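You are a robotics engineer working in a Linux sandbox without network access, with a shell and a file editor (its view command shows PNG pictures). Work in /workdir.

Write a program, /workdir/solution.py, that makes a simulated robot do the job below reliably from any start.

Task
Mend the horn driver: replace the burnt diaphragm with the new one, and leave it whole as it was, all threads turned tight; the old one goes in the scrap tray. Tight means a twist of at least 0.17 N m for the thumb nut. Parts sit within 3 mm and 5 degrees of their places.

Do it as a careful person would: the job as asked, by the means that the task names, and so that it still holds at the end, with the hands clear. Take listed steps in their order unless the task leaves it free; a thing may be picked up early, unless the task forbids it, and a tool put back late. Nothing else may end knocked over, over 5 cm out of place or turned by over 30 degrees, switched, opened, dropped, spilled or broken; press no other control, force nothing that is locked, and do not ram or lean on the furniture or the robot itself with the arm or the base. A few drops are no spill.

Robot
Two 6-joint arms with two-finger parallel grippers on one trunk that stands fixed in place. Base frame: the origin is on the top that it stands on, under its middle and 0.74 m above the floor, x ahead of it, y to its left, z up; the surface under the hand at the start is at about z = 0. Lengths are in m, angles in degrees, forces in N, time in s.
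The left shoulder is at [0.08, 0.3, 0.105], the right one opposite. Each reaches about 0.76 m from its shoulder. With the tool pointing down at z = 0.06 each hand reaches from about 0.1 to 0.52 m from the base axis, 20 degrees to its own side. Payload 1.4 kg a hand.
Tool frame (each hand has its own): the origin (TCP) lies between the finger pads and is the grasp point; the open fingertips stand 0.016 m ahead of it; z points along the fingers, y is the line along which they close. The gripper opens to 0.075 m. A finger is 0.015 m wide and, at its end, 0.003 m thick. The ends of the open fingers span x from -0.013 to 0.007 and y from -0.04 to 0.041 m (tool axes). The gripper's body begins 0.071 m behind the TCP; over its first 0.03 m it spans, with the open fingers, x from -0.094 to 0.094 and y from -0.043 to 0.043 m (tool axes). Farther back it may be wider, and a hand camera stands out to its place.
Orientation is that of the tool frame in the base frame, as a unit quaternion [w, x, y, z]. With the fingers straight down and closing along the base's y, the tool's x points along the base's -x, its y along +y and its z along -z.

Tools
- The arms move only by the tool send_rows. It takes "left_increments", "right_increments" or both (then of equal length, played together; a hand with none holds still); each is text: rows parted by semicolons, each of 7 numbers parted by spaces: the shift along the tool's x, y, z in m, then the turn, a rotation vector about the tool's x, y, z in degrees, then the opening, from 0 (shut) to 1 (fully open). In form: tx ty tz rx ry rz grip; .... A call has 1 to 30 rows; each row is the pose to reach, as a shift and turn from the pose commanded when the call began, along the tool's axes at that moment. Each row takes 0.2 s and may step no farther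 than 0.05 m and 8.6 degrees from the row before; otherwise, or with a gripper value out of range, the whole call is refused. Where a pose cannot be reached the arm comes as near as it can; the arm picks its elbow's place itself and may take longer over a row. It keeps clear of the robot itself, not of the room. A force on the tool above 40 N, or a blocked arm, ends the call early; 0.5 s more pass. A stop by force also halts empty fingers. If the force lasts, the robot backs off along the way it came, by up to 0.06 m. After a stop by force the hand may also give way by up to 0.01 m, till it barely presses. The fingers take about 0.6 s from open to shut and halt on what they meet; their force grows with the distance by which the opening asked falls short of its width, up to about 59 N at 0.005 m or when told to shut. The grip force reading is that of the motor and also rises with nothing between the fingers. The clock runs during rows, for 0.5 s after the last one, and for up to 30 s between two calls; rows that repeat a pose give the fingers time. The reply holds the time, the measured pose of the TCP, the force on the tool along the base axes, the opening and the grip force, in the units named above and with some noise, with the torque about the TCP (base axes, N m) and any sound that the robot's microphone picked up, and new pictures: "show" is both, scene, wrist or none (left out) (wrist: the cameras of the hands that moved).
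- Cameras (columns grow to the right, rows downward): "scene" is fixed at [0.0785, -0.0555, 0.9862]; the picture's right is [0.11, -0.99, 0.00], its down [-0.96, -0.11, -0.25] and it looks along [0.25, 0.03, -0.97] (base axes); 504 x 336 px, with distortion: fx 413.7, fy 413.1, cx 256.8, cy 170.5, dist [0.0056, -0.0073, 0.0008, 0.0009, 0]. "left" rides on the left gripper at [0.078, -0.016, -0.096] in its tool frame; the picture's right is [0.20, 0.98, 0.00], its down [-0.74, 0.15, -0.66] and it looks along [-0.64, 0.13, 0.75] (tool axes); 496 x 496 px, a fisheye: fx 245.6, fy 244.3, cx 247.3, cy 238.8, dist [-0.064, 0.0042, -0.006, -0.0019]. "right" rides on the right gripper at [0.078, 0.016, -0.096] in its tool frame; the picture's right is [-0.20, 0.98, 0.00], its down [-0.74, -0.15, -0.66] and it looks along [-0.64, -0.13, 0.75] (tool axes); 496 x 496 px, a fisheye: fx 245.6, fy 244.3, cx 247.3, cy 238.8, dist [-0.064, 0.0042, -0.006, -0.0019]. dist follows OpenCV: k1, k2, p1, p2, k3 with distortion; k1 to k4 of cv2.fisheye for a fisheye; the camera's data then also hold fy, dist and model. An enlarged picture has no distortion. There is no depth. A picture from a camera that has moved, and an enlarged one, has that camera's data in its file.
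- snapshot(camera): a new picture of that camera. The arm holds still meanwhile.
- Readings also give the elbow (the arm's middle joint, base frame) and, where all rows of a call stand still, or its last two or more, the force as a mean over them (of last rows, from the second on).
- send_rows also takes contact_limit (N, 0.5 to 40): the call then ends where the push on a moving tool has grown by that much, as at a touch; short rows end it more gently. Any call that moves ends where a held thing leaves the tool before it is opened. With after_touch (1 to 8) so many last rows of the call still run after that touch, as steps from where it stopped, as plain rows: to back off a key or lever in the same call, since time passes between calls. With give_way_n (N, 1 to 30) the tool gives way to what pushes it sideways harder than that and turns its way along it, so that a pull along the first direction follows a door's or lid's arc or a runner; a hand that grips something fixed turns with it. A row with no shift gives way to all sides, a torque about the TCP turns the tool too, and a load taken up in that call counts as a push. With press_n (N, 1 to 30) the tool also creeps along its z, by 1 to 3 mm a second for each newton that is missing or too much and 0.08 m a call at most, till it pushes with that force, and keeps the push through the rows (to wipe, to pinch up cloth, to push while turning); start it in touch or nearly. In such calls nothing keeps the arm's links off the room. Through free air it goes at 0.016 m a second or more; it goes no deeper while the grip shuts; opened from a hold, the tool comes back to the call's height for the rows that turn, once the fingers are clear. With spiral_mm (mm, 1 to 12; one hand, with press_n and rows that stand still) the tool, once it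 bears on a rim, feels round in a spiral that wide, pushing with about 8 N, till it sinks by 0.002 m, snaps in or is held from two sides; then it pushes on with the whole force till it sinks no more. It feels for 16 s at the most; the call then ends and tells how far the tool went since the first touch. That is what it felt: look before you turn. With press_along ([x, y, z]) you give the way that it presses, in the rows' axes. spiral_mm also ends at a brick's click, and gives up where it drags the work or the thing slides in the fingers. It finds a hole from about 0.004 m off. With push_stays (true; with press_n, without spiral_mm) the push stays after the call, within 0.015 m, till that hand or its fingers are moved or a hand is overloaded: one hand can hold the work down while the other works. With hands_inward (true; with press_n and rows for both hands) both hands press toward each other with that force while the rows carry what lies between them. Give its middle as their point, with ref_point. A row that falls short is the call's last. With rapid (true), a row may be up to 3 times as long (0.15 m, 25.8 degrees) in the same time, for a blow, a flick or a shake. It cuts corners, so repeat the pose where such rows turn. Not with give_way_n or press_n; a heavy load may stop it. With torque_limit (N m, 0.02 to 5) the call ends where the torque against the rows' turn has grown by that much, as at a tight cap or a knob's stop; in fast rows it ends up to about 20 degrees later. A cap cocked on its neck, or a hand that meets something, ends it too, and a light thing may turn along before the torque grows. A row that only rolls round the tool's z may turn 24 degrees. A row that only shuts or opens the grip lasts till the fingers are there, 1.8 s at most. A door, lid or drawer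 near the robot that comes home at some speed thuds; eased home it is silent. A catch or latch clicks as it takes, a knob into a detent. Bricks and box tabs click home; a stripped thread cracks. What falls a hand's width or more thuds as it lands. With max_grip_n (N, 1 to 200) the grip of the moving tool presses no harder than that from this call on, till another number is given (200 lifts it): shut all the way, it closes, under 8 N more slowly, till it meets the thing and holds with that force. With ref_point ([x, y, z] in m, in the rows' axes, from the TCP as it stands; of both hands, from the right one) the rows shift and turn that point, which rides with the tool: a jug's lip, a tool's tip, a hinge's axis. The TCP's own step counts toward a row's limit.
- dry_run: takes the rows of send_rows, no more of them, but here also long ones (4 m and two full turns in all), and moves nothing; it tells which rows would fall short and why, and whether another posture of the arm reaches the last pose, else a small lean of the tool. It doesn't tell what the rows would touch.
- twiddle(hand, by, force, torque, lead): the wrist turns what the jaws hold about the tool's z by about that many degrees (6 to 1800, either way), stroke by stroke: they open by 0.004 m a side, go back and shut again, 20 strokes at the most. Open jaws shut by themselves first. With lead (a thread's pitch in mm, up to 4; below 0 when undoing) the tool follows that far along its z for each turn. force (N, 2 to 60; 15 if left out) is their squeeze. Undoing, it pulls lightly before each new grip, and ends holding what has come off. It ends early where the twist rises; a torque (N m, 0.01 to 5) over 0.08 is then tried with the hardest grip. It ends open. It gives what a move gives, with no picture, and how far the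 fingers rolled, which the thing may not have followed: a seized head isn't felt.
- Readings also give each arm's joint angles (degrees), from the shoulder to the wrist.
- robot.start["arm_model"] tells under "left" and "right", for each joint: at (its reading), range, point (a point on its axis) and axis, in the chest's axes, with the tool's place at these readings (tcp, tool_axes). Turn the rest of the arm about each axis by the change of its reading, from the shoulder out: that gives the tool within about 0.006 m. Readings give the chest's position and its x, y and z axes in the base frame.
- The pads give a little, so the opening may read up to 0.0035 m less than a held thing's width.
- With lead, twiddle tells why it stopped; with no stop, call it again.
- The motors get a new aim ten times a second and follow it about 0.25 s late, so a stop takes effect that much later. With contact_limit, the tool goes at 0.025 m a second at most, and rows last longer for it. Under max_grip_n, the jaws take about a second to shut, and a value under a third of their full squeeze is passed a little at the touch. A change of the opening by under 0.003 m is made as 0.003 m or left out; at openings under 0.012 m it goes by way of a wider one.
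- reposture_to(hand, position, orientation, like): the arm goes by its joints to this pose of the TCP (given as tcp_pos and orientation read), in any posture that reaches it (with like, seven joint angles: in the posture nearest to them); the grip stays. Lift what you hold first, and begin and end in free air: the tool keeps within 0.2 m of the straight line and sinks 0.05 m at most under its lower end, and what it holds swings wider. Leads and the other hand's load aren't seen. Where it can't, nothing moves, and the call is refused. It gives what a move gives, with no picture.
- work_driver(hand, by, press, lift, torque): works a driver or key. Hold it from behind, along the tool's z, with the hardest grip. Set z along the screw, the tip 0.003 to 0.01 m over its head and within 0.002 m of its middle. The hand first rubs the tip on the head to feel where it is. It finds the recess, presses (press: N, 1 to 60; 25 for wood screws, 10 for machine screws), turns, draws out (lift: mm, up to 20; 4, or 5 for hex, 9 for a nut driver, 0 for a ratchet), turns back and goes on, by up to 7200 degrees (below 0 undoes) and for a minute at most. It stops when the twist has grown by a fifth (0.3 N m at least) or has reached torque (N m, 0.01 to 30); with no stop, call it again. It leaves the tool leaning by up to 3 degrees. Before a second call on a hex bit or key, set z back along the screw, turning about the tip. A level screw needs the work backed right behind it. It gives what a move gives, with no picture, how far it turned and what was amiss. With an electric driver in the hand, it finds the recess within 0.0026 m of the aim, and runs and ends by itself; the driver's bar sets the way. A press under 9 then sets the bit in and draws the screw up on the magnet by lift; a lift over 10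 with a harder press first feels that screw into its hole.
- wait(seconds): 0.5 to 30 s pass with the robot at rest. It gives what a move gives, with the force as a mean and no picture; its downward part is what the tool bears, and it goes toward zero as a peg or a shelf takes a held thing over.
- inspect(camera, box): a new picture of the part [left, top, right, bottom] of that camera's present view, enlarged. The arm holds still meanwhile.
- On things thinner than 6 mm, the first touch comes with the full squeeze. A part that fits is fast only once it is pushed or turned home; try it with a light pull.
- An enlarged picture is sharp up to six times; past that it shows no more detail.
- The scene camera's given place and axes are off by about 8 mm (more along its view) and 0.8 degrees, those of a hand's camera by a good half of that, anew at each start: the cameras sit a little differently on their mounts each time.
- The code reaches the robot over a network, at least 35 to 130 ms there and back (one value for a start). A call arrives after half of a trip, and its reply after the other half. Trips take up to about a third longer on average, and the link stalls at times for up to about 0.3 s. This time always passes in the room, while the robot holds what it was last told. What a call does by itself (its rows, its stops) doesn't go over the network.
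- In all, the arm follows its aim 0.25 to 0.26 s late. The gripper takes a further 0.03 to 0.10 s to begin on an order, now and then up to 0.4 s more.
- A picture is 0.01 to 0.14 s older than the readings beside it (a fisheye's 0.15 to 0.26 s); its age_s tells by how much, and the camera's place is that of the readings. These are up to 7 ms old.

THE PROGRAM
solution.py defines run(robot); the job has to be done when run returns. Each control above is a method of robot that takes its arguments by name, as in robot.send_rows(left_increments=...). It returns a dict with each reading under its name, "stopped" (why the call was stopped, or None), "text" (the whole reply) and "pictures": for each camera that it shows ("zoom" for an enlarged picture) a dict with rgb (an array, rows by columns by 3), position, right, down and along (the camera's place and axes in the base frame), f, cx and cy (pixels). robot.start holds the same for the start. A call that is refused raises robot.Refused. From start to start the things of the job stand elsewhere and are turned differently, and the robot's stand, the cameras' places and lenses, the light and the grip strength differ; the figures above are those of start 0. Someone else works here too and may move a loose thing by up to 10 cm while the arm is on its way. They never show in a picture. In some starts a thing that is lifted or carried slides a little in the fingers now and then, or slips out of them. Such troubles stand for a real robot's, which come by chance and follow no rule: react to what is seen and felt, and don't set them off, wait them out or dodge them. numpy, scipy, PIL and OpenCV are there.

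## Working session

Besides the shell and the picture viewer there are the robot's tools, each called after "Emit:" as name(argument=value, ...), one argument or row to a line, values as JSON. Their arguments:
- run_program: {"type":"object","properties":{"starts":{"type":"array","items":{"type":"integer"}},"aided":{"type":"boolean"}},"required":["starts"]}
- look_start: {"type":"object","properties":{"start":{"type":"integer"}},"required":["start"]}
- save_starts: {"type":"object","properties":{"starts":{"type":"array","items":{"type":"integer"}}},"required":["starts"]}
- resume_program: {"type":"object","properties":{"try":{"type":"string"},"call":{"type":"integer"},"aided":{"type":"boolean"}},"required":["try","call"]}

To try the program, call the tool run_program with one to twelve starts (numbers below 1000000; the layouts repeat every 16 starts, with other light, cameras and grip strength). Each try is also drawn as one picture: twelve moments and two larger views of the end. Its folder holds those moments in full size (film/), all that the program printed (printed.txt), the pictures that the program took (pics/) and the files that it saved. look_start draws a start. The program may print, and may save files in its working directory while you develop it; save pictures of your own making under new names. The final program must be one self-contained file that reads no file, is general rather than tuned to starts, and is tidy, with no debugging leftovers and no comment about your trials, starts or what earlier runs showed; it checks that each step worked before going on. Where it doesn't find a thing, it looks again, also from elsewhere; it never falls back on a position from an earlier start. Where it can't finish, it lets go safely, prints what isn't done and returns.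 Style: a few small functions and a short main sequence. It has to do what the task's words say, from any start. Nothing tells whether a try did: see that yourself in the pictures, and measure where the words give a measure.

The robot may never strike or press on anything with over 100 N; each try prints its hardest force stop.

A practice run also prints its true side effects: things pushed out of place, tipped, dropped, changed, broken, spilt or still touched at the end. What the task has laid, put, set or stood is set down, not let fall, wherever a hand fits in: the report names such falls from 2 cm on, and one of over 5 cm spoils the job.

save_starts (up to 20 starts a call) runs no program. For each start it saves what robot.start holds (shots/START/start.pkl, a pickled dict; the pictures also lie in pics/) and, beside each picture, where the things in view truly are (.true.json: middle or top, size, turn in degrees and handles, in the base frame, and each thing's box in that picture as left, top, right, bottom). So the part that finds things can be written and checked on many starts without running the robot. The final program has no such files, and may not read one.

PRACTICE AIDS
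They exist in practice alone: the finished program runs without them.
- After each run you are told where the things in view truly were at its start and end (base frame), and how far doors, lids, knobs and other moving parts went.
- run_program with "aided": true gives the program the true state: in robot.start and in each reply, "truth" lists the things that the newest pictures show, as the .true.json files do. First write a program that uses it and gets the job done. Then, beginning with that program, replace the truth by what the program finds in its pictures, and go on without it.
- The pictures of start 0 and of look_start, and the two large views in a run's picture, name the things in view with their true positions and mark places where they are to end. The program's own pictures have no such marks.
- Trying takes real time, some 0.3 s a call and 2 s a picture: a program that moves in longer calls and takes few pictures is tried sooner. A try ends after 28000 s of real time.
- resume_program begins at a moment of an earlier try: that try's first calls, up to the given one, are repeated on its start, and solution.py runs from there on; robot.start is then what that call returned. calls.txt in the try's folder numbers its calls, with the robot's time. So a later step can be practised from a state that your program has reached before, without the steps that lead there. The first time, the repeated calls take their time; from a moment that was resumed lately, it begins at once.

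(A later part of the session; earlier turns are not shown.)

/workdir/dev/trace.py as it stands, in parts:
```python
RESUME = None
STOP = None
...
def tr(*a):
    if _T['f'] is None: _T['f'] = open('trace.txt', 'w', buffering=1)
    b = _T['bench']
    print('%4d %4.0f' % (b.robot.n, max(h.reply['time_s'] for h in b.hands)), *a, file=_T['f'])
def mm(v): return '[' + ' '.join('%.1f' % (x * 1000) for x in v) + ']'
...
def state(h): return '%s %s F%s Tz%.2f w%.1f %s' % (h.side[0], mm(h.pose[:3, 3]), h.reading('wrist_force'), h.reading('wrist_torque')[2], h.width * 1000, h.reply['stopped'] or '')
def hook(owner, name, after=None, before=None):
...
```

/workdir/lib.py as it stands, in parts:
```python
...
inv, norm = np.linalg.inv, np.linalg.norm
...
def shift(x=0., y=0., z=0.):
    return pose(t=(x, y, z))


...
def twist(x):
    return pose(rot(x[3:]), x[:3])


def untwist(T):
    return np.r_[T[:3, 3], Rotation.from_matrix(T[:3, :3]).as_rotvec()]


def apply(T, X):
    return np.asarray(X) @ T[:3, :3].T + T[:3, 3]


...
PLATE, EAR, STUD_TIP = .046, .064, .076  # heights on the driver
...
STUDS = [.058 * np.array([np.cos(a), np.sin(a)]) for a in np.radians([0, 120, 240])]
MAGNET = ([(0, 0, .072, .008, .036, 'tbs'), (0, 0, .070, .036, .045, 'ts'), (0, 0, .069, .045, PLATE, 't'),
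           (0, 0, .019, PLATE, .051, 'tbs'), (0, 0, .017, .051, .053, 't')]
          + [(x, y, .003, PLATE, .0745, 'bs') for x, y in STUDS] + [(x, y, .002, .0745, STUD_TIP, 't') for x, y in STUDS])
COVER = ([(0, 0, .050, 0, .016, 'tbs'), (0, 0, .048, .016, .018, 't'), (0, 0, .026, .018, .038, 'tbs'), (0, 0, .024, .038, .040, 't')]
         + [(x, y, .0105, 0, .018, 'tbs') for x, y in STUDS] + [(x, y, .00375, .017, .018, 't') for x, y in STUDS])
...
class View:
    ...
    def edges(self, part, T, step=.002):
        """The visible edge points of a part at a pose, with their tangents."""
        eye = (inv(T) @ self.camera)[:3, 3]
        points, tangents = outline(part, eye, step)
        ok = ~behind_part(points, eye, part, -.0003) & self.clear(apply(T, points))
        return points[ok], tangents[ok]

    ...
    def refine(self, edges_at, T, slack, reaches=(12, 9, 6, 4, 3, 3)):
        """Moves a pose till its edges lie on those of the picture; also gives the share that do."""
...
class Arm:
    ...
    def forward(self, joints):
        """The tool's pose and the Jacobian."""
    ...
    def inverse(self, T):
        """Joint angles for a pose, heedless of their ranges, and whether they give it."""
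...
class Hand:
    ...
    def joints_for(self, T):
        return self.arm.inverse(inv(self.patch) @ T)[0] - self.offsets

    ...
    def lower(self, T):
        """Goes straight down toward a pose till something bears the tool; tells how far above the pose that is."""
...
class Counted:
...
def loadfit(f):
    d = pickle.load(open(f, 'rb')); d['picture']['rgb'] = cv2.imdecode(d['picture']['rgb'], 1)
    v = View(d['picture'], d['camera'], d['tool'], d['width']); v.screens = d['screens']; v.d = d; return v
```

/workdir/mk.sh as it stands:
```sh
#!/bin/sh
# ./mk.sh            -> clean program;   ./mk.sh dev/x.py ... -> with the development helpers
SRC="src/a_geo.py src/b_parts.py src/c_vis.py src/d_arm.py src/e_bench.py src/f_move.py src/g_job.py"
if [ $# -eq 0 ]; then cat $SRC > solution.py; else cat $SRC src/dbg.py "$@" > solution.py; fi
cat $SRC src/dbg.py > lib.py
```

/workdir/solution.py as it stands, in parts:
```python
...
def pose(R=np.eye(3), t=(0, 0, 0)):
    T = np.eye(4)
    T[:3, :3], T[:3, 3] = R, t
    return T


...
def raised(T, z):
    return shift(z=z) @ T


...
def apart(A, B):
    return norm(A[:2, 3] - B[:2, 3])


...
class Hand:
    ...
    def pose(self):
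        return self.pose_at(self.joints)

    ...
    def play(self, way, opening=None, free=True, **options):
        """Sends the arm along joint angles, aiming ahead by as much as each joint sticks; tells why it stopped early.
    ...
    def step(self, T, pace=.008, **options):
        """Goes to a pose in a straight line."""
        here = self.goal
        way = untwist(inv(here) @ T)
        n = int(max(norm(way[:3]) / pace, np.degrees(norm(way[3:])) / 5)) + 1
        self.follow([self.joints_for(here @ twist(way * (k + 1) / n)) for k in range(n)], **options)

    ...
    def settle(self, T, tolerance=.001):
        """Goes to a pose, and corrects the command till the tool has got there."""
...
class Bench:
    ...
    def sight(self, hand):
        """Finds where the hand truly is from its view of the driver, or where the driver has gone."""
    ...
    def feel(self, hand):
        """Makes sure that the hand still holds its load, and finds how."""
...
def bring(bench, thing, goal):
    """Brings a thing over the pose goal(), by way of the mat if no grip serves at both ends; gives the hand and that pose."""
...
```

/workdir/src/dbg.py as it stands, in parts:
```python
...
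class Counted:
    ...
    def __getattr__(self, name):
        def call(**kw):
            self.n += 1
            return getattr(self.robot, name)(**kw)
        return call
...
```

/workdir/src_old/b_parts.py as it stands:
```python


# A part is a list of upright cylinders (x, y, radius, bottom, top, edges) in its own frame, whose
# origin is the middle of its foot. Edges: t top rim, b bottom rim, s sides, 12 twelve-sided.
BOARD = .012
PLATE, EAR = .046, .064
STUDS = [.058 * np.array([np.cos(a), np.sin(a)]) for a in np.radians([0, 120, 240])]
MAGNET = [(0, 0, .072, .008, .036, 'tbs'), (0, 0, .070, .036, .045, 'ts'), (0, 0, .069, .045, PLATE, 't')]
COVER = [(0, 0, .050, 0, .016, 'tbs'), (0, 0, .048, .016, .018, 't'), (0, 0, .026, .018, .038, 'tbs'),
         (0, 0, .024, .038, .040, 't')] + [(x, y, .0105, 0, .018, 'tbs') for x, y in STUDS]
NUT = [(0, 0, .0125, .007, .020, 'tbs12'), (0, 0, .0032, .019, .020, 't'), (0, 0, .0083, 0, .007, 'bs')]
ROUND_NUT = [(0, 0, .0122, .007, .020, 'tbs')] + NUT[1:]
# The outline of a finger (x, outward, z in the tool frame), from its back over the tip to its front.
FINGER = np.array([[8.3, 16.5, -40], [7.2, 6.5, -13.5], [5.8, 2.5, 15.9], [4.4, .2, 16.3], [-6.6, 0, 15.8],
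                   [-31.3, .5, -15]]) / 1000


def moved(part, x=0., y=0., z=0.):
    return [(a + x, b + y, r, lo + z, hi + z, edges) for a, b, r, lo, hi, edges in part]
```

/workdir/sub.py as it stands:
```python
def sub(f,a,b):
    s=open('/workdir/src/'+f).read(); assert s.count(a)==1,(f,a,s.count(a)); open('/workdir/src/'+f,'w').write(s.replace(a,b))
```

View /workdir/v/a.png

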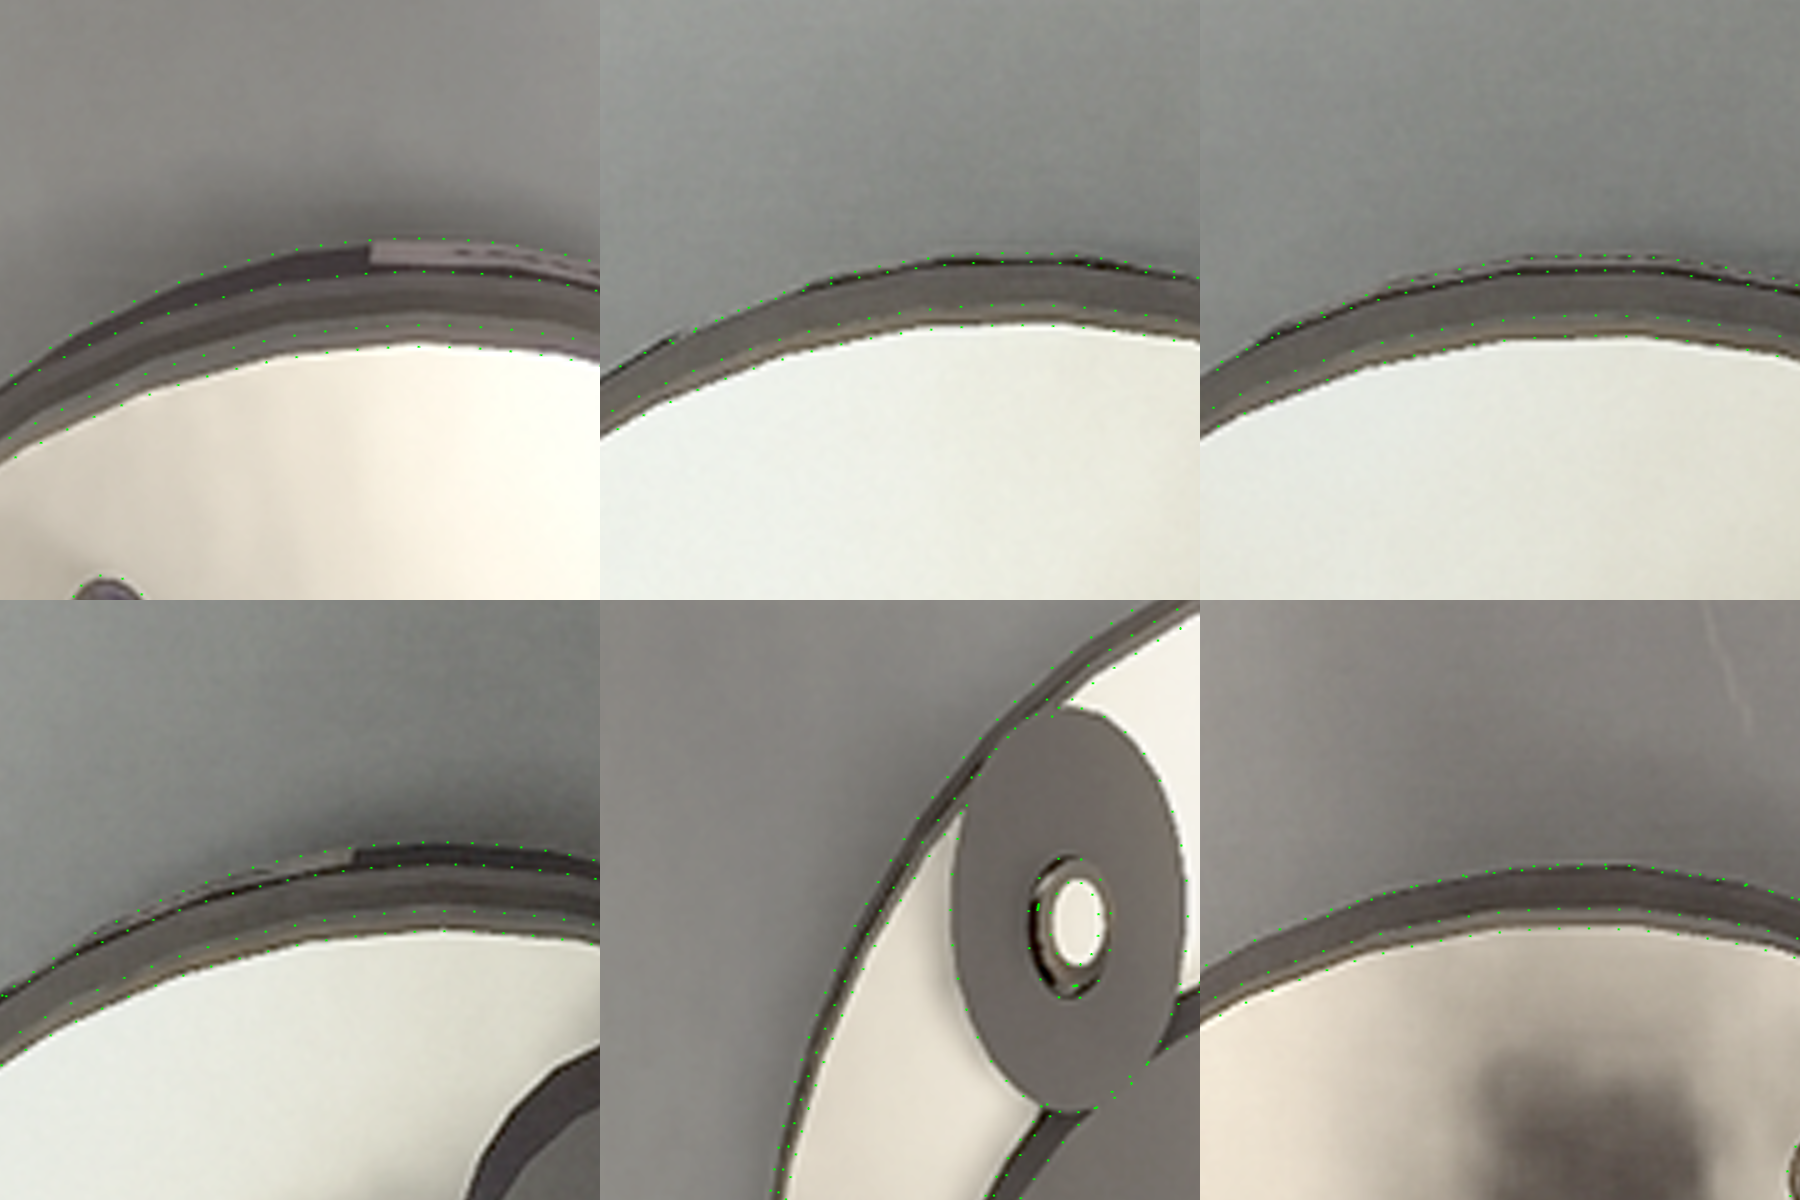

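```bash
cd /workdir; cat > t26.py <<'E'
from lib import *
import sys
M2=[(0, 0, .072, .009, .035, 'tbs'),(0, 0, .070, .035, .045, 'ts')]+MAGNET[2:]
M3=[(0, 0, .072, .008, .036, 's'),(0, 0, .070, .035, .045, 's')]+MAGNET[2:]
for f,k in [(36,0),(38,0),(40,0),(46,1),(48,1),(52,1),(58,1),(66,1),(74,1),(76,1)]:
    v=loadfit('runs/023_start0/f%03d.pkl'%f); d=v.d; T0=d['T']
    tip_=np.r_[STUDS[k],STUD_TIP]
    out=[]
    for M in (MAGNET,M2,M3):
        rest=d['part'][len(MAGNET):]
        part=M+[(*s[:5],'') for s in rest]
        T,q=v.refine(lambda T: v.edges(part,T,.001),T0,[.02]*3+[.1]*3,(6,4,3,3))
        out.append('%s %.2f t%.2f'%(((apply(T,tip_)-apply(T0,tip_))*1000).round(2),q,np.degrees(norm(untwist(inv(T0)@T)[3:]))))
    v.screens=v.screens+[(MAGNET,T0)]
    C,q=v.refine(lambda T: v.edges(COVER,T,.001),T0@shift(z=PLATE),[.02]*3+[.1]*3,(6,4,3,3))
    print(f,*out,'cover',((apply(C,tip_-[0,0,PLATE])-apply(T0,tip_))*1000).round(2),'%.2f'%q)
E
python3 t26.py
```

```text
36 [ 0.15 -0.43 -0.42] 0.78 t0.51 [ 0.09 -0.26 -0.23] 0.77 t0.37 [ 0.19 -0.32  0.12] 0.89 t0.57 cover [-0.   -0.02  0.26] 0.83
38 [-0.02 -0.11 -0.15] 0.70 t0.27 [-0.04 -0.07 -0.03] 0.69 t0.21 [-0.11  0.06  0.36] 0.77 t0.35 cover [-0.    0.03  0.11] 0.80
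40 [ 0.04 -0.29 -0.17] 0.67 t0.36 [ 0.09 -0.32 -0.11] 0.67 t0.30 [-0.07 -0.03  0.34] 0.78 t0.27 cover [-0.    0.03  0.06] 0.79
46 [ 0.84  0.94 -0.47] 0.67 t0.84 [ 0.81  0.97 -0.64] 0.69 t0.96 [ 0.78  0.98 -0.28] 0.82 t0.71 cover [ 0.49 -0.13 -0.76] 0.77
48 [-0.56 -0.15  0.63] 0.58 t0.76 [-0.63  0.4  -0.15] 0.70 t1.67 [0.73 1.25 0.08] 0.85 t1.25 cover [ 0.47  0.07 -0.28] 0.74
52 [-0.56 -0.11  0.56] 0.58 t0.81 [ 0.68  1.24 -0.23] 0.70 t1.03 [0.68 1.26 0.1 ] 0.84 t1.21 cover [ 0.44  0.12 -0.26] 0.74
58 [-0.64  0.32 -0.03] 0.68 t1.56 [-0.57  0.25 -0.12] 0.69 t1.62 [-0.7   0.42  0.19] 0.86 t1.56 cover [ 0.24  0.13 -0.07] 0.72
66 [-0.65  0.13 -0.26] 0.68 t1.60 [-0.57  0.04 -0.36] 0.70 t1.68 [-0.71  0.21 -0.05] 0.88 t1.61 cover [ 0.34 -0.01 -0.3 ] 0.72
74 [-0.6   0.23 -0.26] 0.68 t1.58 [-0.52  0.12 -0.27] 0.69 t1.65 [-0.65  0.29 -0.07] 0.84 t1.58 cover [ 0.3   0.06 -0.21] 0.71
76 [ 0.44  0.24 -0.41] 0.66 t0.45 [ 0.22  0.37 -0.44] 0.75 t1.01 [ 0.24  0.38 -0.15] 0.86 t0.58 cover [-0.43 -1.06 -0.42] 0.62
```

```bash
cd /workdir; ls dev; cat > dev/x_spiral.py <<'E'

def screw_on(bench, thing):
    hand, place = bring(bench, thing, lambda: bench.driver @ thing.seat)
    place = inv(bench.driver) @ place
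    trials = [(2, a, 4, 6) for a in (0, 90, 180, 270)] + [(3, a, 5, 6) for a in (45, 135, 225, 315)] + [(2.5, a, 4, 4) for a in (0, 90, 180, 270)]
    for r, a, mm_, n in trials:
        aside = np.array([-.1, 1.7]) + r * np.array([np.cos(np.radians(a)), np.sin(np.radians(a))])
        for turn in range(2):
            bench.sight(hand); bench.feel(hand)
            T = shift(*.001 * aside) @ bench.driver @ place @ inv(hand.held)
            hover = raised(T, thing.entry + .003)
            if apart(hand.pose, hover) > .006: hand.step(raised(hover, .006))
            hand.settle(hover, .0008)
        T0 = shift(-.0001, .0017) @ bench.driver @ place @ inv(hand.held)
        tr('TRIAL', r, a, mm_, n, 'at', mm(hand.pose[:3, 3] - T0[:3, 3]))
        t0 = hand.reply['time_s']
        hand.play([hand.aim] * 10, free=False, press_n=n, spiral_mm=mm_, press_along=list(-hand.pose[2, :3]))
        tr('RESULT', mm(hand.pose[:3, 3] - T0[:3, 3]), '%.1fs' % (hand.reply['time_s'] - t0), state(hand), ' | '.join(l for l in hand.reply['text'].split('\n') if not l.startswith(('left_', 'right_', 'chest', 'time_s'))))
        hand.aim, hand.lag = hand.joints, np.zeros(6)
        hand.step(raised(hand.pose, .01), pace=.004)
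        hand.step(raised(hover, .002))
        tr('  up', mm(hand.pose[:3, 3] - T0[:3, 3]))
E
cat > res.sh <<'E'
#!/bin/sh
# ./res.sh RUN K [STOP] [dev files]: build a solution that resumes RUN after step K
R=$1; K=$2; S=${3:-None}; shift; shift; [ $# -gt 0 ] && shift
./mk.sh dev/trace.py "$@"
sed -i "s/^RESUME = None/RESUME = ('$R', $K)/; s/^STOP = None/STOP = $S/" solution.py
grep "== CP $K " runs/$R/trace.txt
E
./res.sh 023_start0 9 10 dev/x_spiral.py; sed -n '578,586p' runs/023_start0/calls.txt; awk '$1>=577 && $1<=583' runs/023_start0/trace.txt | cut -c1-100
```

```text
base.py
common.py
e1.py
e10.py
e11.py
e12.py
e13.py
e14.py
e2.py
e3.py
e4.py
e5.py
e6.py
e7.py
e8.py
e9.py
kin.py
res.py
s1.py
trace.py
vis.py
 583  818 == CP 9 call 583
578 817.1 s send_rows
579 818.2 s wait
580 818.2 s inspect
581 818.6 s inspect
582 822.9 s send_rows
583 825.7 s send_rows
584 826.6 s send_rows
585 828.4 s send_rows
586 829.5 s wait
 577  814   wind True 33 -> 21 r [344.4 -4.0 95.1] F[ 1.9  0.  -0.2] Tz0.50 w23.1 
 578  815   grip 36 r [342.4 -3.5 94.7] F[ 0.8 -0.2  0.3] Tz0.03 w35.9 
 582  818   sight r f42 0.77 [1.7 -0.1 -0.0] [-0.04  0.05  0.07]
 583  818   fit thumb nut 1 on the driver f43 0.92 d[0.4 0.6 0.2] [346.2 -4.6 76.2] t0.3 y-5.5
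 583  818   note thumb nut 1 on the driver [345.8 -5.1 76.2] t0.0 y3.7
 583  818 == CP 9 call 583
 583  818 == STEP 10 screw_on thumb nut 2
 583  818  plan thumb nut 2 l turn 0 lean 8 [218.5 104.1 12.7] t0.0 y50.6
```

```bash
cd /workdir; python3 - <<'E'
from sub import sub
sub('dbg.py','''            self.n += 1
            return getattr(self.robot, name)(**kw)''','''            reply = getattr(self.robot, name)(**kw)
            self.n += 1
            return reply''')
E
./res.sh 023_start0 9 10 dev/x_spiral.py
```

```text
 583  818 == CP 9 call 583
```

Emit:
resume_program(
  try="023_start0",
  call=581,
)

```text
start 0: the program ran to its end; ended at 1209 s after 237 calls; force stops 0; side effects: none; picture: runs/024_start0/film.png
truly, at the start (base frame, m): horn driver magnet middle [0.3, 0.004, 0.05], turned -85.0 degrees; new diaphragm middle [0.147, 0.128, 0.023], turned 25.0 degrees; back cover middle [0.309, 0.005, 0.078], turned -85.0 degrees; thumb nut middle [0.358, 0.009, 0.086], turned -85.0 degrees; thumb nut middle [0.267, 0.052, 0.086], turned -85.0 degrees; thumb nut middle [0.276, -0.048, 0.086], turned -85.0 degrees; scrap top [0.33, -0.245, 0.016], turned -90.0 degrees; orange band t-shirt middle [0.394, 0.395, 0.039], its own corners (two of the hem, then the upper outer ends) [[0.396, 0.325, 0.001], [0.362, 0.404, 0.002], [0.491, 0.406, 0.001], [0.324, 0.337, 0.001]], the middle of its top edge [0.452, 0.468, 0.009], 17% lying open; scrap tray middle [0.33, -0.245, 0.025], turned -90.0 degrees; yellow patch lead middle [0.391, -0.395, 0.003]; yellow patch plug middle [0.257, -0.381, 0.007], turned -101.0 degrees; green patch lead middle [0.391, -0.46, 0.003]; yellow patch plug middle [0.257, -0.409, 0.007], turned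 -167.0 degrees; green patch plug middle [0.257, -0.446, 0.007], turned -127.0 degrees; green patch plug middle [0.257, -0.474, 0.007], turned -100.0 degrees; horn driver leaflet middle [0.599, -0.14, 0.133], turned -101.0 degrees
truly, at the end (base frame, m): horn driver magnet middle [0.3, 0.004, 0.05], turned -85.0 degrees; back cover middle [0.309, 0.004, 0.078], turned -85.0 degrees; thumb nut middle [0.358, 0.009, 0.086], turned -121.0 degrees; thumb nut middle [0.174, 0.091, 0.022], turned -85.0 degrees; thumb nut middle [0.261, -0.136, 0.022], turned -57.0 degrees; burnt diaphragm middle [0.329, -0.246, 0.027], turned -127.0 degrees; scrap top [0.33, -0.245, 0.016], turned -90.0 degrees; scrap tray middle [0.33, -0.245, 0.025], turned -90.0 degrees; yellow patch plug middle [0.257, -0.381, 0.007], turned -101.0 degrees; orange band t-shirt middle [0.394, 0.395, 0.039], its own corners (two of the hem, then the upper outer ends) [[0.396, 0.325, 0.001], [0.362, 0.404, 0.002], [0.491, 0.406, 0.001], [0.324, 0.337, 0.001]], the middle of its top edge [0.451, 0.468, 0.009], 17% lying open; yellow patch plug middle [0.257, -0.409, 0.007], turned -167.0 degrees; yellow patch lead middle [0.391, -0.395, 0.003]; green patch plug middle [0.257, -0.446, 0.007], turned -127.0 degrees; green patch plug middle [0.257, -0.474, 0.007], turned -100.0 degrees; green patch lead middle [0.391, -0.46, 0.003]; red patch lead middle [0.05, 0.445, 0.003]
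the thumb nut 2 is not where it was; trying again
Not done: tighten the thumb nut 3
```

```bash
cd /workdir; grep -E "TRIAL|RESULT|  up|MISHAP|note|held" runs/024_start0/trace.txt | cut -c1-330
```

```text
 590  830  MISHAP the thumb nut 2 is not where it was
 603  844   note thumb nut 2 on the bench [301.0 119.6 13.2] t0.0 y-7.4
 608  851   note thumb nut 2 on the bench [296.1 124.9 11.4] t0.0 y-8.1
 618  860   held [1.5 0.0 21.2] [-0.21 -0.21] l [296.3 125.0 52.0] F[ 0.6 -0.6 -2.2] Tz0.00 w22.1 
 623  865   held [1.7 -0.0 21.0] [-0.29 -0.18] l [261.5 38.4 134.3] F[ 0.2 -0.1  0.1] Tz0.01 w22.1 
 628  869   held [1.7 -0.0 20.9] [-0.27 -0.13] l [259.3 39.3 111.1] F[ 0.8 -0.8 -0.2] Tz-0.02 w22.1 
 632  873 TRIAL 2 0 4 6 at [2.4 0.4 15.0]
 633  890 RESULT [2.7 -3.3 11.0] 17.6s l [259.4 36.5 108.0] F[-0.9  0.1  6.3] Tz0.03 w22.1  left joints allow a turn about the tool's z of: [120.0, -120.0] | the left tool went since the first touch: [-0.0001, -0.0004, -0.0001]
 635  892   up [2.7 -2.9 13.2]
 638  893   held [1.8 -0.0 20.9] [-0.33 -0.11] l [259.5 36.5 110.3] F[-0.7 -1.  -0.8] Tz-0.01 w22.1 
 643  896   held [1.8 -0.0 20.8] [-0.31 -0.1 ] l [256.1 42.0 111.6] F[ 0.5 -1.1 -0.7] Tz0.01 w22.1 
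 643  896 TRIAL 2 90 4 6 at [-0.7 2.2 14.8]
 644  914 RESULT [-0.3 2.8 10.9] 18.1s l [256.4 42.6 107.7] F[-1.5  1.1  5.7] Tz-0.03 w22.1  left joints allow a turn about the tool's z of: [120.0, -120.0] | the left tool went since the first touch: [-0.0001, -0.0004, 0.0]
 646  916   up [-0.4 0.5 15.9]
 649  918   held [1.8 -0.0 20.8] [-0.3  -0.13] l [256.7 40.0 113.2] F[-0.1  0.7 -0.7] Tz0.00 w22.1 
 656  922   held [1.8 -0.0 20.8] [-0.29 -0.11] l [254.7 39.8 111.7] F[ 0.2 -1.  -0.2] Tz-0.01 w22.1 
 656  922 TRIAL 2 180 4 6 at [-2.0 0.0 14.8]
 657  940 RESULT [-2.4 -0.8 11.2] 18.1s l [254.3 39.0 108.0] F[0.5 0.  7.9] Tz-0.01 w22.1  left joints allow a turn about the tool's z of: [120.0, -120.0] | the left tool went since the first touch: [0.0002, 0.0, 0.0]
 659  942   up [-0.1 -2.9 12.8]
 662  943   held [1.8 -0.0 20.8] [-0.22 -0.11] l [257.7 37.3 109.8] F[-0.6  0.5 -1.7] Tz-0.03 w22.1 
 671  950   held [1.8 -0.0 20.8] [-0.21 -0.12] l [255.9 37.1 113.8] F[-1.3  0.6 -1.3] Tz-0.01 w22.1 
 675  953 TRIAL 2 270 4 6 at [0.4 -1.4 15.0]
 676  971 RESULT [2.2 -3.5 11.0] 17.6s l [258.9 36.3 107.8] F[-0.6 -1.2  7.2] Tz-0.03 w22.1  left joints allow a turn about the tool's z of: [120.0, -120.0] | the left tool went since the first touch: [-0.0001, -0.0004, -0.0001]
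 678  973   up [0.7 -3.8 14.1]
 681  974   held [1.9 -0.0 20.8] [-0.27 -0.11] l [256.7 36.7 109.9] F[ 0.2 -0.9  0. ] Tz0.00 w22.1 
 688  979   held [1.8 -0.0 20.8] [-0.13 -0.14] l [259.0 42.0 112.4] F[-0.3  1.1 -0.6] Tz-0.01 w22.1 
 688  979 TRIAL 3 45 5 6 at [2.2 2.3 15.6]
 689  997 RESULT [3.2 1.0 11.7] 18.2s l [259.9 40.8 108.5] F[ 0.  -0.9  6.7] Tz0.04 w22.1  left joints allow a turn about the tool's z of: [120.0, -120.0] | the left tool went since the first touch: [-0.0009, 0.0004, 0.0002]
 691  999   up [0.4 2.8 11.9]
 694 1000   held [1.8 -0.0 20.8] [-0.16 -0.06] l [258.2 42.0 109.1] F[-1.8  1.  -0.7] Tz0.02 w22.1 
 703 1006   held [1.9 -0.0 20.7] [-0.15 -0.1 ] l [254.6 43.3 111.8] F[ 1.  -0.2 -0.9] Tz0.01 w22.1 
 709 1011 TRIAL 3 135 5 6 at [-1.5 1.6 15.5]
 710 1029 RESULT [0.7 -1.0 5.0] 18.0s l [257.5 38.7 101.7] F[ 3.3 -2.1  7.6] Tz-0.03 w22.3  left joints allow a turn about the tool's z of: [120.0, -120.0] | the left tool went since the first touch: [-0.0002, -0.0001, -0.0004]
 712 1032   up [-0.5 -0.6 6.2]
 715 1032   held [2.4 -0.3 20.4] [-0.79  1.11] l [258.5 38.9 103.0] F[ 0.2  0.3 -2.2] Tz-0.01 w22.3 
 724 1040   held [2.4 -0.2 20.5] [-0.75  0.51] l [253.2 37.4 111.3] F[-0.7  0.5 -1.4] Tz0.02 w22.1 
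 725 1041 TRIAL 3 225 5 6 at [-2.2 -2.6 14.4]
 726 1058 RESULT [-1.2 -5.6 12.0] 17.5s l [255.8 33.8 108.5] F[ 0.7 -1.5  8.8] Tz0.02 w22.1  left joints allow a turn about the tool's z of: [120.0, -120.0] | the left tool went since the first touch: [-0.0009, 0.0003, 0.0001]
 728 1060   up [-3.7 -2.2 12.3]
 731 1062   held [2.4 -0.1 20.6] [-0.81  0.26] l [253.3 36.8 108.9] F[0.5 0.3 0.1] Tz0.03 w22.1 
 738 1066   held [2.4 -0.1 20.6] [-0.79  0.23] l [258.3 36.8 110.4] F[ 1.3 -1.  -0.6] Tz-0.02 w22.1 
 744 1071 TRIAL 3 315 5 6 at [1.8 -1.8 14.5]
 745 1089 RESULT [1.9 -3.7 11.4] 17.6s l [258.8 35.7 108.1] F[ 0.9 -2.6  7.9] Tz-0.01 w22.1  left joints allow a turn about the tool's z of: [120.0, -120.0] | the left tool went since the first touch: [-0.0008, 0.0002, 0.0003]
 747 1091   up [0.5 -2.0 11.8]
 750 1092   held [2.4 -0.1 20.6] [-0.85  0.12] l [258.4 37.1 109.0] F[-1.6  0.9 -0.8] Tz0.01 w22.1 
 755 1095   held [2.4 -0.1 20.6] [-0.83  0.09] l [259.5 40.0 111.2] F[ 1.2 -1.5  0.5] Tz0.02 w22.1 
 755 1095 TRIAL 2.5 0 4 4 at [2.5 0.5 14.6]
 756 1113 RESULT [2.0 -0.8 11.2] 18.0s l [258.9 38.7 107.8] F[0.4 1.2 5.7] Tz-0.01 w22.1  left joints allow a turn about the tool's z of: [120.0, -120.0] | the left tool went since the first touch: [0.0, -0.0003, 0.0001]
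 758 1115   up [-1.3 -3.8 13.3]
 761 1116   held [2.4 -0.1 20.6] [-0.84  0.06] l [256.1 36.5 109.8] F[ 0.5 -1.  -0.1] Tz0.04 w22.1 
 766 1119   held [2.4 -0.1 20.6] [-0.83  0.04] l [256.0 42.5 111.7] F[ 0.1 -0.2 -0.8] Tz-0.02 w22.1 
 768 1121 TRIAL 2.5 90 4 4 at [0.7 2.3 15.0]
 769 1139 RESULT [1.4 -0.8 10.8] 17.6s l [258.3 38.7 107.4] F[1.5 0.  5.3] Tz0.01 w22.1  left joints allow a turn about the tool's z of: [120.0, -120.0] | the left tool went since the first touch: [0.0003, -0.0001, -0.0001]
 771 1141   up [1.5 1.0 12.9]
 774 1142   held [2.4 -0.1 20.6] [-0.8  -0.01] l [260.2 40.9 109.5] F[ 1.  -0.5 -0.8] Tz0.00 w22.1 
 782 1148   held [2.4 -0.1 20.6] [-0.81  0.02] l [253.3 39.0 111.7] F[ 1.3 -1.1 -1.1] Tz0.01 w22.1 
 785 1150 TRIAL 2.5 180 4 4 at [-2.2 0.5 14.5]
 786 1160   STOP l [258.4 39.6 102.1] F[ 0.6  0.1 -0.6] Tz-0.03 w22.1 stopped in row 10 (left hand): it sank and bears again, or is held from two sides; the commanded pose is now the measured one []
 786 1160 RESULT [1.4 0.1 5.5] 9.2s l [258.4 39.6 102.1] F[ 0.6  0.1 -0.6] Tz-0.03 w22.1 stopped in row 10 (left hand): it sank and bears again, or is held from two sides; the commanded pose is now the measured one left joints allow a turn about the tool's z of: [120.0, -120.0] | the left tool went since the first touch: [0.0015
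 788 1162   up [-1.6 -0.1 16.1]
 791 1163   held [2.5 -0.1 20.6] [-1.05  0.1 ] l [255.9 39.4 113.1] F[ 0.2  0.4 -0.6] Tz-0.04 w22.1 
 796 1166   held [2.5 -0.1 20.5] [-1.03  0.08] l [256.0 37.4 111.5] F[ 0.  -0.2 -1.3] Tz0.00 w22.1 
 798 1168 TRIAL 2.5 270 4 4 at [-0.3 -2.2 14.6]
 799 1186 RESULT [0.4 -6.2 11.3] 17.6s l [257.3 33.2 107.9] F[ 0.8 -0.1  5.6] Tz0.03 w22.1  left joints allow a turn about the tool's z of: [120.0, -120.0] | the left tool went since the first touch: [-0.0001, -0.0003, -0.0001]
 801 1188   up [-1.6 -5.1 12.3]
 801 1188  MISHAP stop
 808 1195   held [2.3 -0.0 20.8] [-1.03 -0.03] l [162.8 80.9 63.6] F[-0.2 -0.6  0.3] Tz0.02 w22.1 
 814 1201   note thumb nut 2 on the bench [162.5 82.6 13.3] t0.0 y-56.8
 817 1203   note thumb nut 2 on the bench [162.9 82.0 13.9] t0.0 y-57.1
```

```bash
cd /workdir; cat > dev/x_wig.py <<'E'

_LOG = []
def _pl(r, p, h, way, *a, **k):
    _LOG.append((h.side, p, np.array(way), h.cmd_after, h.arm.inverse(h.read_pose)[0], k.get('free', True)))
    pickle.dump(_LOG, open('joints.pkl', 'wb'))
_send = Counted.__getattr__
def _getattr(self, name):
    f = _send(self, name)
    if name != 'send_rows': return f
    def call(**kw):
        for h in _T['bench'].hands:
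            if h.side + '_increments' in kw:
                v = np.array(kw[h.side + '_increments'].split(';')[-1].split(), float)
                h.cmd_after = h.cmd_pose = h.cmd_pose @ twist(np.r_[v[:3], np.radians(v[3:6])])
        return f(**kw)
    return call
Counted.__getattr__ = _getattr
def _before(h, *a, **k):
    if not hasattr(h, 'cmd_pose'): h.cmd_pose = h.arm.forward(h.aim + h.lag + h.give)[0]
    return (h.aim.copy(), h.lag.copy(), h.give.copy())
hook(Hand, 'play', _pl, _before)

def wiggle(hand, T, radius, n=10):
    way = [hand.joints_for(shift(radius * np.cos(a), radius * np.sin(a)) @ T) for a in np.linspace(0, 2 * np.pi, n + 1)]
    hand.play(way + way[1:3], free=False)

def screw_on(bench, thing):
    hand, place = bring(bench, thing, lambda: bench.driver @ thing.seat)
    place = inv(bench.driver) @ place
    trials = [(2, a, 3) for a in (0, 90, 180, 270)] + [(3, a, 3) for a in (45, 135, 225, 315)] + [(2.5, a, 5) for a in (0, 90, 180, 270)] + [(2.5, a, 1.5) for a in (0, 90, 180, 270)]
    for r, a, b in trials:
        aside = np.array([.5, 1.3]) + r * np.array([np.cos(np.radians(a)), np.sin(np.radians(a))])
        for turn in range(2):
            bench.sight(hand); bench.feel(hand)
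            T = shift(*.001 * aside) @ bench.driver @ place @ inv(hand.held)
            hover = raised(T, thing.entry + .003)
            if apart(hand.pose, hover) > .006: hand.step(raised(hover, .006))
            hand.settle(hover, .0008)
        T0 = shift(.0005, .0013) @ bench.driver @ place @ inv(hand.held)
        tr('TRIAL', r, a, b, 'at', mm(hand.pose[:3, 3] - T0[:3, 3]))
        height = hand.lower(T)
        for radius in (1.5, 2.5, 3.5, 4.5, 5.5, 6.5):
            if hand.pose[2, 3] - T[2, 3] < height - .0022 or height < .009: break
            wiggle(hand, raised(T, height - b / 1000), radius / 1000)
            tr('  WIG', radius, mm(hand.pose[:3, 3] - T0[:3, 3]), state(hand))
        here = hand.pose
        hand.lower(shift(*(here - T)[:2, 3]) @ T)
        tr('RESULT', mm(hand.pose[:3, 3] - T0[:3, 3]))
        hand.step(hand.pose, free=False)
        hand.step(raised(hand.pose, .01), pace=.004)
        hand.step(raised(hover, .002))
E
./res.sh 023_start0 9 10 dev/x_wig.py
```

```text
 583  818 == CP 9 call 583
```

Emit:
resume_program(
  try="023_start0",
  call=581,
)

```text
start 0: the program ran to its end; ended at 1347 s after 427 calls; force stops 0; side effects: none; picture: runs/025_start0/film.png
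truly, at the start (base frame, m): horn driver magnet middle [0.3, 0.004, 0.05], turned -85.0 degrees; new diaphragm middle [0.147, 0.128, 0.023], turned 25.0 degrees; back cover middle [0.309, 0.005, 0.078], turned -85.0 degrees; thumb nut middle [0.358, 0.009, 0.086], turned -85.0 degrees; thumb nut middle [0.267, 0.052, 0.086], turned -85.0 degrees; thumb nut middle [0.276, -0.048, 0.086], turned -85.0 degrees; scrap top [0.33, -0.245, 0.016], turned -90.0 degrees; orange band t-shirt middle [0.394, 0.395, 0.039], its own corners (two of the hem, then the upper outer ends) [[0.396, 0.325, 0.001], [0.362, 0.404, 0.002], [0.491, 0.406, 0.001], [0.324, 0.337, 0.001]], the middle of its top edge [0.452, 0.468, 0.009], 17% lying open; scrap tray middle [0.33, -0.245, 0.025], turned -90.0 degrees; yellow patch lead middle [0.391, -0.395, 0.003]; yellow patch plug middle [0.257, -0.381, 0.007], turned -101.0 degrees; green patch lead middle [0.391, -0.46, 0.003]; yellow patch plug middle [0.257, -0.409, 0.007], turned -167.0 degrees; green patch plug middle [0.257, -0.446, 0.007], turned -127.0 degrees; green patch plug middle [0.257, -0.474, 0.007], turned -100.0 degrees; horn driver leaflet middle [0.599, -0.14, 0.133], turned -101.0 degrees
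truly, at the end (base frame, m): horn driver magnet middle [0.3, 0.004, 0.05], turned -85.0 degrees; back cover middle [0.309, 0.004, 0.078], turned -85.0 degrees; thumb nut middle [0.358, 0.009, 0.086], turned -121.0 degrees; thumb nut middle [0.176, 0.049, 0.022], turned -43.0 degrees; thumb nut middle [0.261, -0.136, 0.022], turned -57.0 degrees; burnt diaphragm middle [0.329, -0.246, 0.027], turned -127.0 degrees; scrap top [0.33, -0.245, 0.016], turned -90.0 degrees; scrap tray middle [0.33, -0.245, 0.025], turned -90.0 degrees; yellow patch plug middle [0.257, -0.381, 0.007], turned -101.0 degrees; orange band t-shirt middle [0.394, 0.395, 0.039], its own corners (two of the hem, then the upper outer ends) [[0.396, 0.325, 0.001], [0.362, 0.404, 0.002], [0.491, 0.406, 0.001], [0.324, 0.337, 0.001]], the middle of its top edge [0.451, 0.468, 0.009], 17% lying open; yellow patch plug middle [0.257, -0.409, 0.007], turned -167.0 degrees; yellow patch lead middle [0.391, -0.395, 0.003]; green patch plug middle [0.257, -0.446, 0.007], turned -127.0 degrees; green patch plug middle [0.257, -0.474, 0.007], turned -100.0 degrees; green patch lead middle [0.391, -0.46, 0.003]; red patch lead middle [0.05, 0.445, 0.003]
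Not done: tighten the thumb nut 3
```

```bash
cd /workdir; grep -E "TRIAL|RESULT|WIG|lower|MISHAP" runs/025_start0/trace.txt | sed 's/^ *[0-9]* *[0-9]* *//; s/ l \[.*F/ F/; s/Tz.*//; s/from.*to/to/' | awk '/TRIAL/{printf "\n"} {printf "%s | ", $0}' | sed 's/  */ /g' | cut -c1-420; grep held runs/025_start0/trace.txt | cut -c1-50 | sed -n '1p;10p;20p;$p'
```

```text
TRIAL 2 0 3 at [1.8 -0.1 15.6] | lower 11.3 to [0.1 -0.9 11.3] F[ 0.1 -0.4 6. ] | WIG 1.5 [0.9 0.3 9.3] F[ 0.4 -1.1 -0.2] | WIG 2.5 [1.3 0.5 8.7] F[ 0.7 -1.8 -0.8] | lower 5.4 to [-0.5 -0.7 5.4] F[1.5 0.4 8.1] | RESULT [0.8 -0.2 5.4] | 
TRIAL 2 90 3 at [-0.2 1.8 14.8] | lower 12.0 to [-0.5 -0.0 12.0] F[ 0.5 -1.4 6. ] | WIG 1.5 [-1.6 1.7 12.4] F[-0.6 -1.8 1.9] | WIG 2.5 [0.5 0.9 7.1] F[ 3.3 -2.3 0.6] | lower 6.0 to [-1.0 -0.7 6.0] F[ 1.5 -1.3 8.7] | RESULT [-0.5 0.2 6.0] | 
TRIAL 2 180 3 at [-2.3 0.1 15.4] | lower 11.7 to [-1.2 1.8 11.7] F[ 1.2 -1.6 7.1] | WIG 1.5 [-3.7 1.4 12.1] F[-0.5 -1.5 2.8] | WIG 2.5 [-3.1 1.8 12.1] F[ 2.1 -2.3 2.6] | WIG 3.5 [-2.2 1.5 12.0] F[ 1.6 -1. 1.7] | WIG 4.5 [-2.2 2.7 11.9] F[ 2.1 -0.8 2.5] | WIG 5.5 [-1.3 2.2 12.0] F[ 2.1 -2.1 3.4] | WIG 6.5 [0.2 1.0 7.5] F[ 0.6 -1. -0.3] | lower 5.3 to [-0.0 -0.8 5.3] F[-0.3 0.5 6.2] | RESULT [0.2 0.2 5.3] | 
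TRIAL 2 270 3 at [0.7 -2.1 15.3] | lower 11.1 to [0.3 -1.3 11.1] F[ 1.4 -0.4 6.9] | WIG 1.5 [0.6 -0.5 9.5] F[ 0.7 -1.3 0. ] | WIG 2.5 [1.1 -0.7 9.7] F[ 0.9 -1.6 0. ] | WIG 3.5 [0.7 0.3 9.3] F[ 1.4 -1.3 0.3] | WIG 4.5 [1.0 0.6 9.9] F[ 2.5 -2.3 0.5] | WIG 5.5 [1.8 1.4 8.7] F[-0.3 -0.5 -0.5] | lower 5.2 to [-1.1 -1.4 5.2] F[ 0.5 -0.7 5.8] | RESULT [0.7 -0.0 5.2] | 
TRIAL 3 45 3 at [2.1 2.7 15.0] | lower 11.4 to [0.8 -0.5 11.4] F[ 0.5 -1.8 5.9] | WIG 1.5 [1.4 1.0 10.5] F[-0.5 -1.6 -0.3] | WIG 2.5 [2.0 1.4 9.2] F[ 1.5 -2.2 0. ] | WIG 3.5 [2.6 1.5 9.5] F[ 0.4 -1.9 0.8] | WIG 4.5 [2.1 1.3 9.1] F[ 1.1 -2. -0.1] | lower 5.2 to [-1.2 -1.2 5.2] F[ 1. -1. 7.] | RESULT [0.9 0.1 5.2] | 
TRIAL 3 135 3 at [-2.2 2.4 15.2] | lower 11.5 to [-0.5 -0.6 11.5] F[ 0.9 -0.6 8.7] | WIG 1.5 [-2.4 2.0 12.2] F[ 1.2 -1.3 3.3] | WIG 2.5 [-3.5 1.0 12.3] F[ 2. -2.5 2.5] | WIG 3.5 [-2.5 1.6 12.2] F[ 1.2 -2.5 3.8] | WIG 4.5 [-1.0 2.7 12.2] F[-0.5 -1.2 2. ] | WIG 5.5 [0.8 1.1 6.8] F[ 0.9 -2.8 -0.7] | lower 5.4 to [-1.3 -1.0 5.4] F[0. 1.1 6.3] | RESULT [-0.5 0.1 5.4] | 
TRIAL 3 225 3 at [-2.6 -2.2 14.7] | lower 11.8 to [-0.0 0.4 11.8] F[-0.3 -1.2 5.3] | WIG 1.5 [-1.9 -1.7 12.1] F[ 0.9 -2. 1.9] | WIG 2.5 [-0.6 -0.0 8.3] F[ 1.8 -1. 0.4] | lower 5.5 to [0.2 -0.4 5.5] F[ 2.4 -0.3 8.8] | RESULT [-0.4 -0.4 5.5] | 
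TRIAL 3 315 3 at [2.5 -2.5 16.7] | lower 11.8 to [0.4 -0.6 11.8] F[ 0.5 -1.3 7. ] | WIG 1.5 [0.3 -2.6 12.0] F[ 0.4 -1.6 2.9] | WIG 2.5 [1.4 -1.9 12.1] F[ 1.8 -1.3 2. ] | WIG 3.5 [4.8 -3.0 12.4] F[ 0.3 -0.4 0.8] | WIG 4.5 [3.0 -3.2 12.3] F[ 0.5 -1.7 2.2] | WIG 5.5 [3.4 -2.2 12.2] F[ 2. -2.4 2. ] | WIG 6.5 [3.9 -1.1 12.5] F[ 2.2 -1.4 1.2] | lower 11.5 to [-1.2 -1.0 11.5] F[ 0.1 -0.3 7.8] | RESULT [2.8 -2.1 11.5] | 
TRIAL 2.5 0 5 at [2.2 0.3 14.7] | lower 10.9 to [0.1 -0.4 10.9] F[ 0.6 -0.5 7.5] | WIG 1.5 [2.8 0.1 11.6] F[ 0.4 -0.9 3.7] | WIG 2.5 [3.8 0.7 11.6] F[-0.7 0.7 3.7] | WIG 3.5 [3.3 0.2 11.6] F[ 0.7 -1.7 3.7] | WIG 4.5 [3.8 0.6 11.8] F[ 1.1 -1.3 3. ] | WIG 5.5 [2.9 0.1 11.3] F[ 0.8 -1.3 3.4] | WIG 6.5 [4.3 0.8 11.7] F[ 1.4 -1.8 3.3] | lower 11.0 to [-1.0 -1.1 11.0] F[ 0.3 -0.6 6.6] | RESULT [3.3 -0.3 11.0] | 
TRIAL 2.5 90 5 at [-0.4 2.9 14.7] | lower 11.6 to [-0.1 0.9 11.6] F[ 0.6 -0.7 7.3] | WIG 1.5 [-0.1 3.7 11.8] F[-0.1 -2.1 3.2] | WIG 2.5 [-0.4 3.8 11.9] F[ 1.4 -1.8 3.1] | WIG 3.5 [0.4 3.9 11.8] F[ 1.4 -1.1 1.8] | WIG 4.5 [0.0 3.4 11.8] F[ 0.5 -0.6 2.6] | WIG 5.5 [0.9 3.2 11.9] F[ 1.7 -1.1 3.2] | WIG 6.5 [1.3 1.3 6.3] F[ 1.7 -3. 1.3] | lower 5.1 to [-0.6 -1.0 5.1] F[-0.7 1.3 5.3] | RESULT [0.6 0.3 5.1] | 
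TRIAL 2.5 180 5 at [-2.6 -0.7 14.6] | lower 11.3 to [-0.4 -0.9 11.3] F[-0.1 -1.2 6.8] | WIG 1.5 [-2.1 -0.6 12.0] F[ 0.3 -1.2 3.7] | WIG 2.5 [-3.6 -1.3 12.1] F[ 0.3 -2.2 3.6] | WIG 3.5 [-2.5 -0.8 12.0] F[ 1.4 -2. 2.6] | WIG 4.5 [-2.4 -0.5 12.0] F[ 0.3 -0.8 3.3] | WIG 5.5 [1.4 0.3 6.2] F[ 2.5 -2.6 0.3] | lower 5.2 to [-0.4 -0.6 5.2] F[-0.8 1.4 5.2] | RESULT [1.0 -0.3 5.2] | 
TRIAL 2.5 270 5 at [0.4 -3.1 14.9] | lower 12.0 to [0.3 0.2 12.0] F[-0.5 -1.2 3.8] | WIG 1.5 [-0.1 -2.6 12.2] F[ 0.9 -2.8 3.4] | WIG 2.5 [-0.6 -3.1 12.3] F[-0.1 -0.7 1.2] | WIG 3.5 [-0.0 -2.6 12.2] F[ 0.6 -1.4 4.3] | WIG 4.5 [-0.5 -2.9 12.3] F[ 1.9 -1.9 2.3] | WIG 5.5 [0.2 -3.0 12.2] F[ 0.7 -2.2 3.9] | WIG 6.5 [1.5 -2.7 12.6] F[ 0.9 -1.7 2.4] | lower 11.7 to [-1.0 -1.7 11.7] F[0.9 0.3 5.4] | RESULT [0.5 -4.5 11.7] | 
TRIAL 2.5 0 1.5 at [2.1 0.4 14.5] | lower 11.4 to [-0.1 -0.1 11.4] F[ 0.6 -0.8 5.8] | WIG 1.5 [1.9 2.3 11.9] F[ 0.4 -1.1 0. ] | WIG 2.5 [2.8 2.7 12.1] F[ 1. -1.5 0.5] | WIG 3.5 [1.9 1.3 9.4] F[ 0.9 -3.1 1.2] | WIG 4.5 [1.6 1.0 9.5] F[ 1. -1.9 0.2] | WIG 5.5 [1.5 0.9 8.5] F[ 0.7 -2.4 -0.1] | lower 5.2 to [-0.9 -1.3 5.2] F[1.5 0.5 8.2] | RESULT [0.6 -0.4 5.2] | 
TRIAL 2.5 90 1.5 at [0.2 3.0 14.7] | lower 10.6 to [-0.8 1.5 10.6] F[-0.2 -1. 6.9] | WIG 1.5 [-1.2 4.1 11.1] F[ 0.8 -1.4 2.7] | WIG 2.5 [-1.8 3.6 11.1] F[ 1.7 -1.2 1.6] | WIG 3.5 [-1.1 5.1 11.2] F[ 1.7 -0.7 1.9] | WIG 4.5 [0.4 4.8 11.0] F[ 0.7 -0.5 0.1] | WIG 5.5 [0.8 5.6 11.0] F[ 1.5 -2. 2.4] | WIG 6.5 [2.4 5.1 10.8] F[ 2. -1.8 1.8] | lower 10.2 to [-0.4 -0.3 10.2] F[0.9 1. 7.9] | RESULT [2.0 4.8 10.2] | 
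TRIAL 2.5 180 1.5 at [-2.5 0.0 14.5] | lower 5.3 to [1.8 -0.6 5.3] F[ 0.8 -1.6 5.9] | lower 4.9 to [0.5 0.2 4.9] F[-0.7 -1. 6.3] | RESULT [-0.2 -0.3 4.9] | 
TRIAL 2.5 270 1.5 at [0.0 -2.8 15.6] | lower 11.4 to [-0.2 -1.8 11.4] F[ 0. -0.1 6. ] | WIG 1.5 [-1.0 -4.0 12.6] F[ 1.6 -1.5 0.9] | WIG 2.5 [-0.3 -3.6 12.5] F[ 0.7 -1.4 0.1] | WIG 3.5 [-0.2 -3.2 12.5] F[ 0. -0.3 0.7] | WIG 4.5 [1.1 -2.5 12.5] F[ 2.2 -2.2 0.7] | WIG 5.5 [0.6 0.1 10.5] F[ 1.3 -1.3 -0.4] | WIG 6.5 [0.7 0.4 10.4] F[ 1.9 -0.8 0.6] | lower 5.7 to [-0.6 -0.9 5.7] F[1.8 0.2 7.5] | RESULT [0.2 -0.5 5.7] | MIS
 600  840   held [3.5 -0.0 21.9] [-8.49  0.01] l [
 698  955   held [3.8 -0.1 21.8] [-8.73  0.23] l [
 820 1107   held [4.6 -0.2 21.9] [-10.61   0.58] l
 995 1330   held [5.1 -0.3 22.3] [-11.95   1.08] l
```

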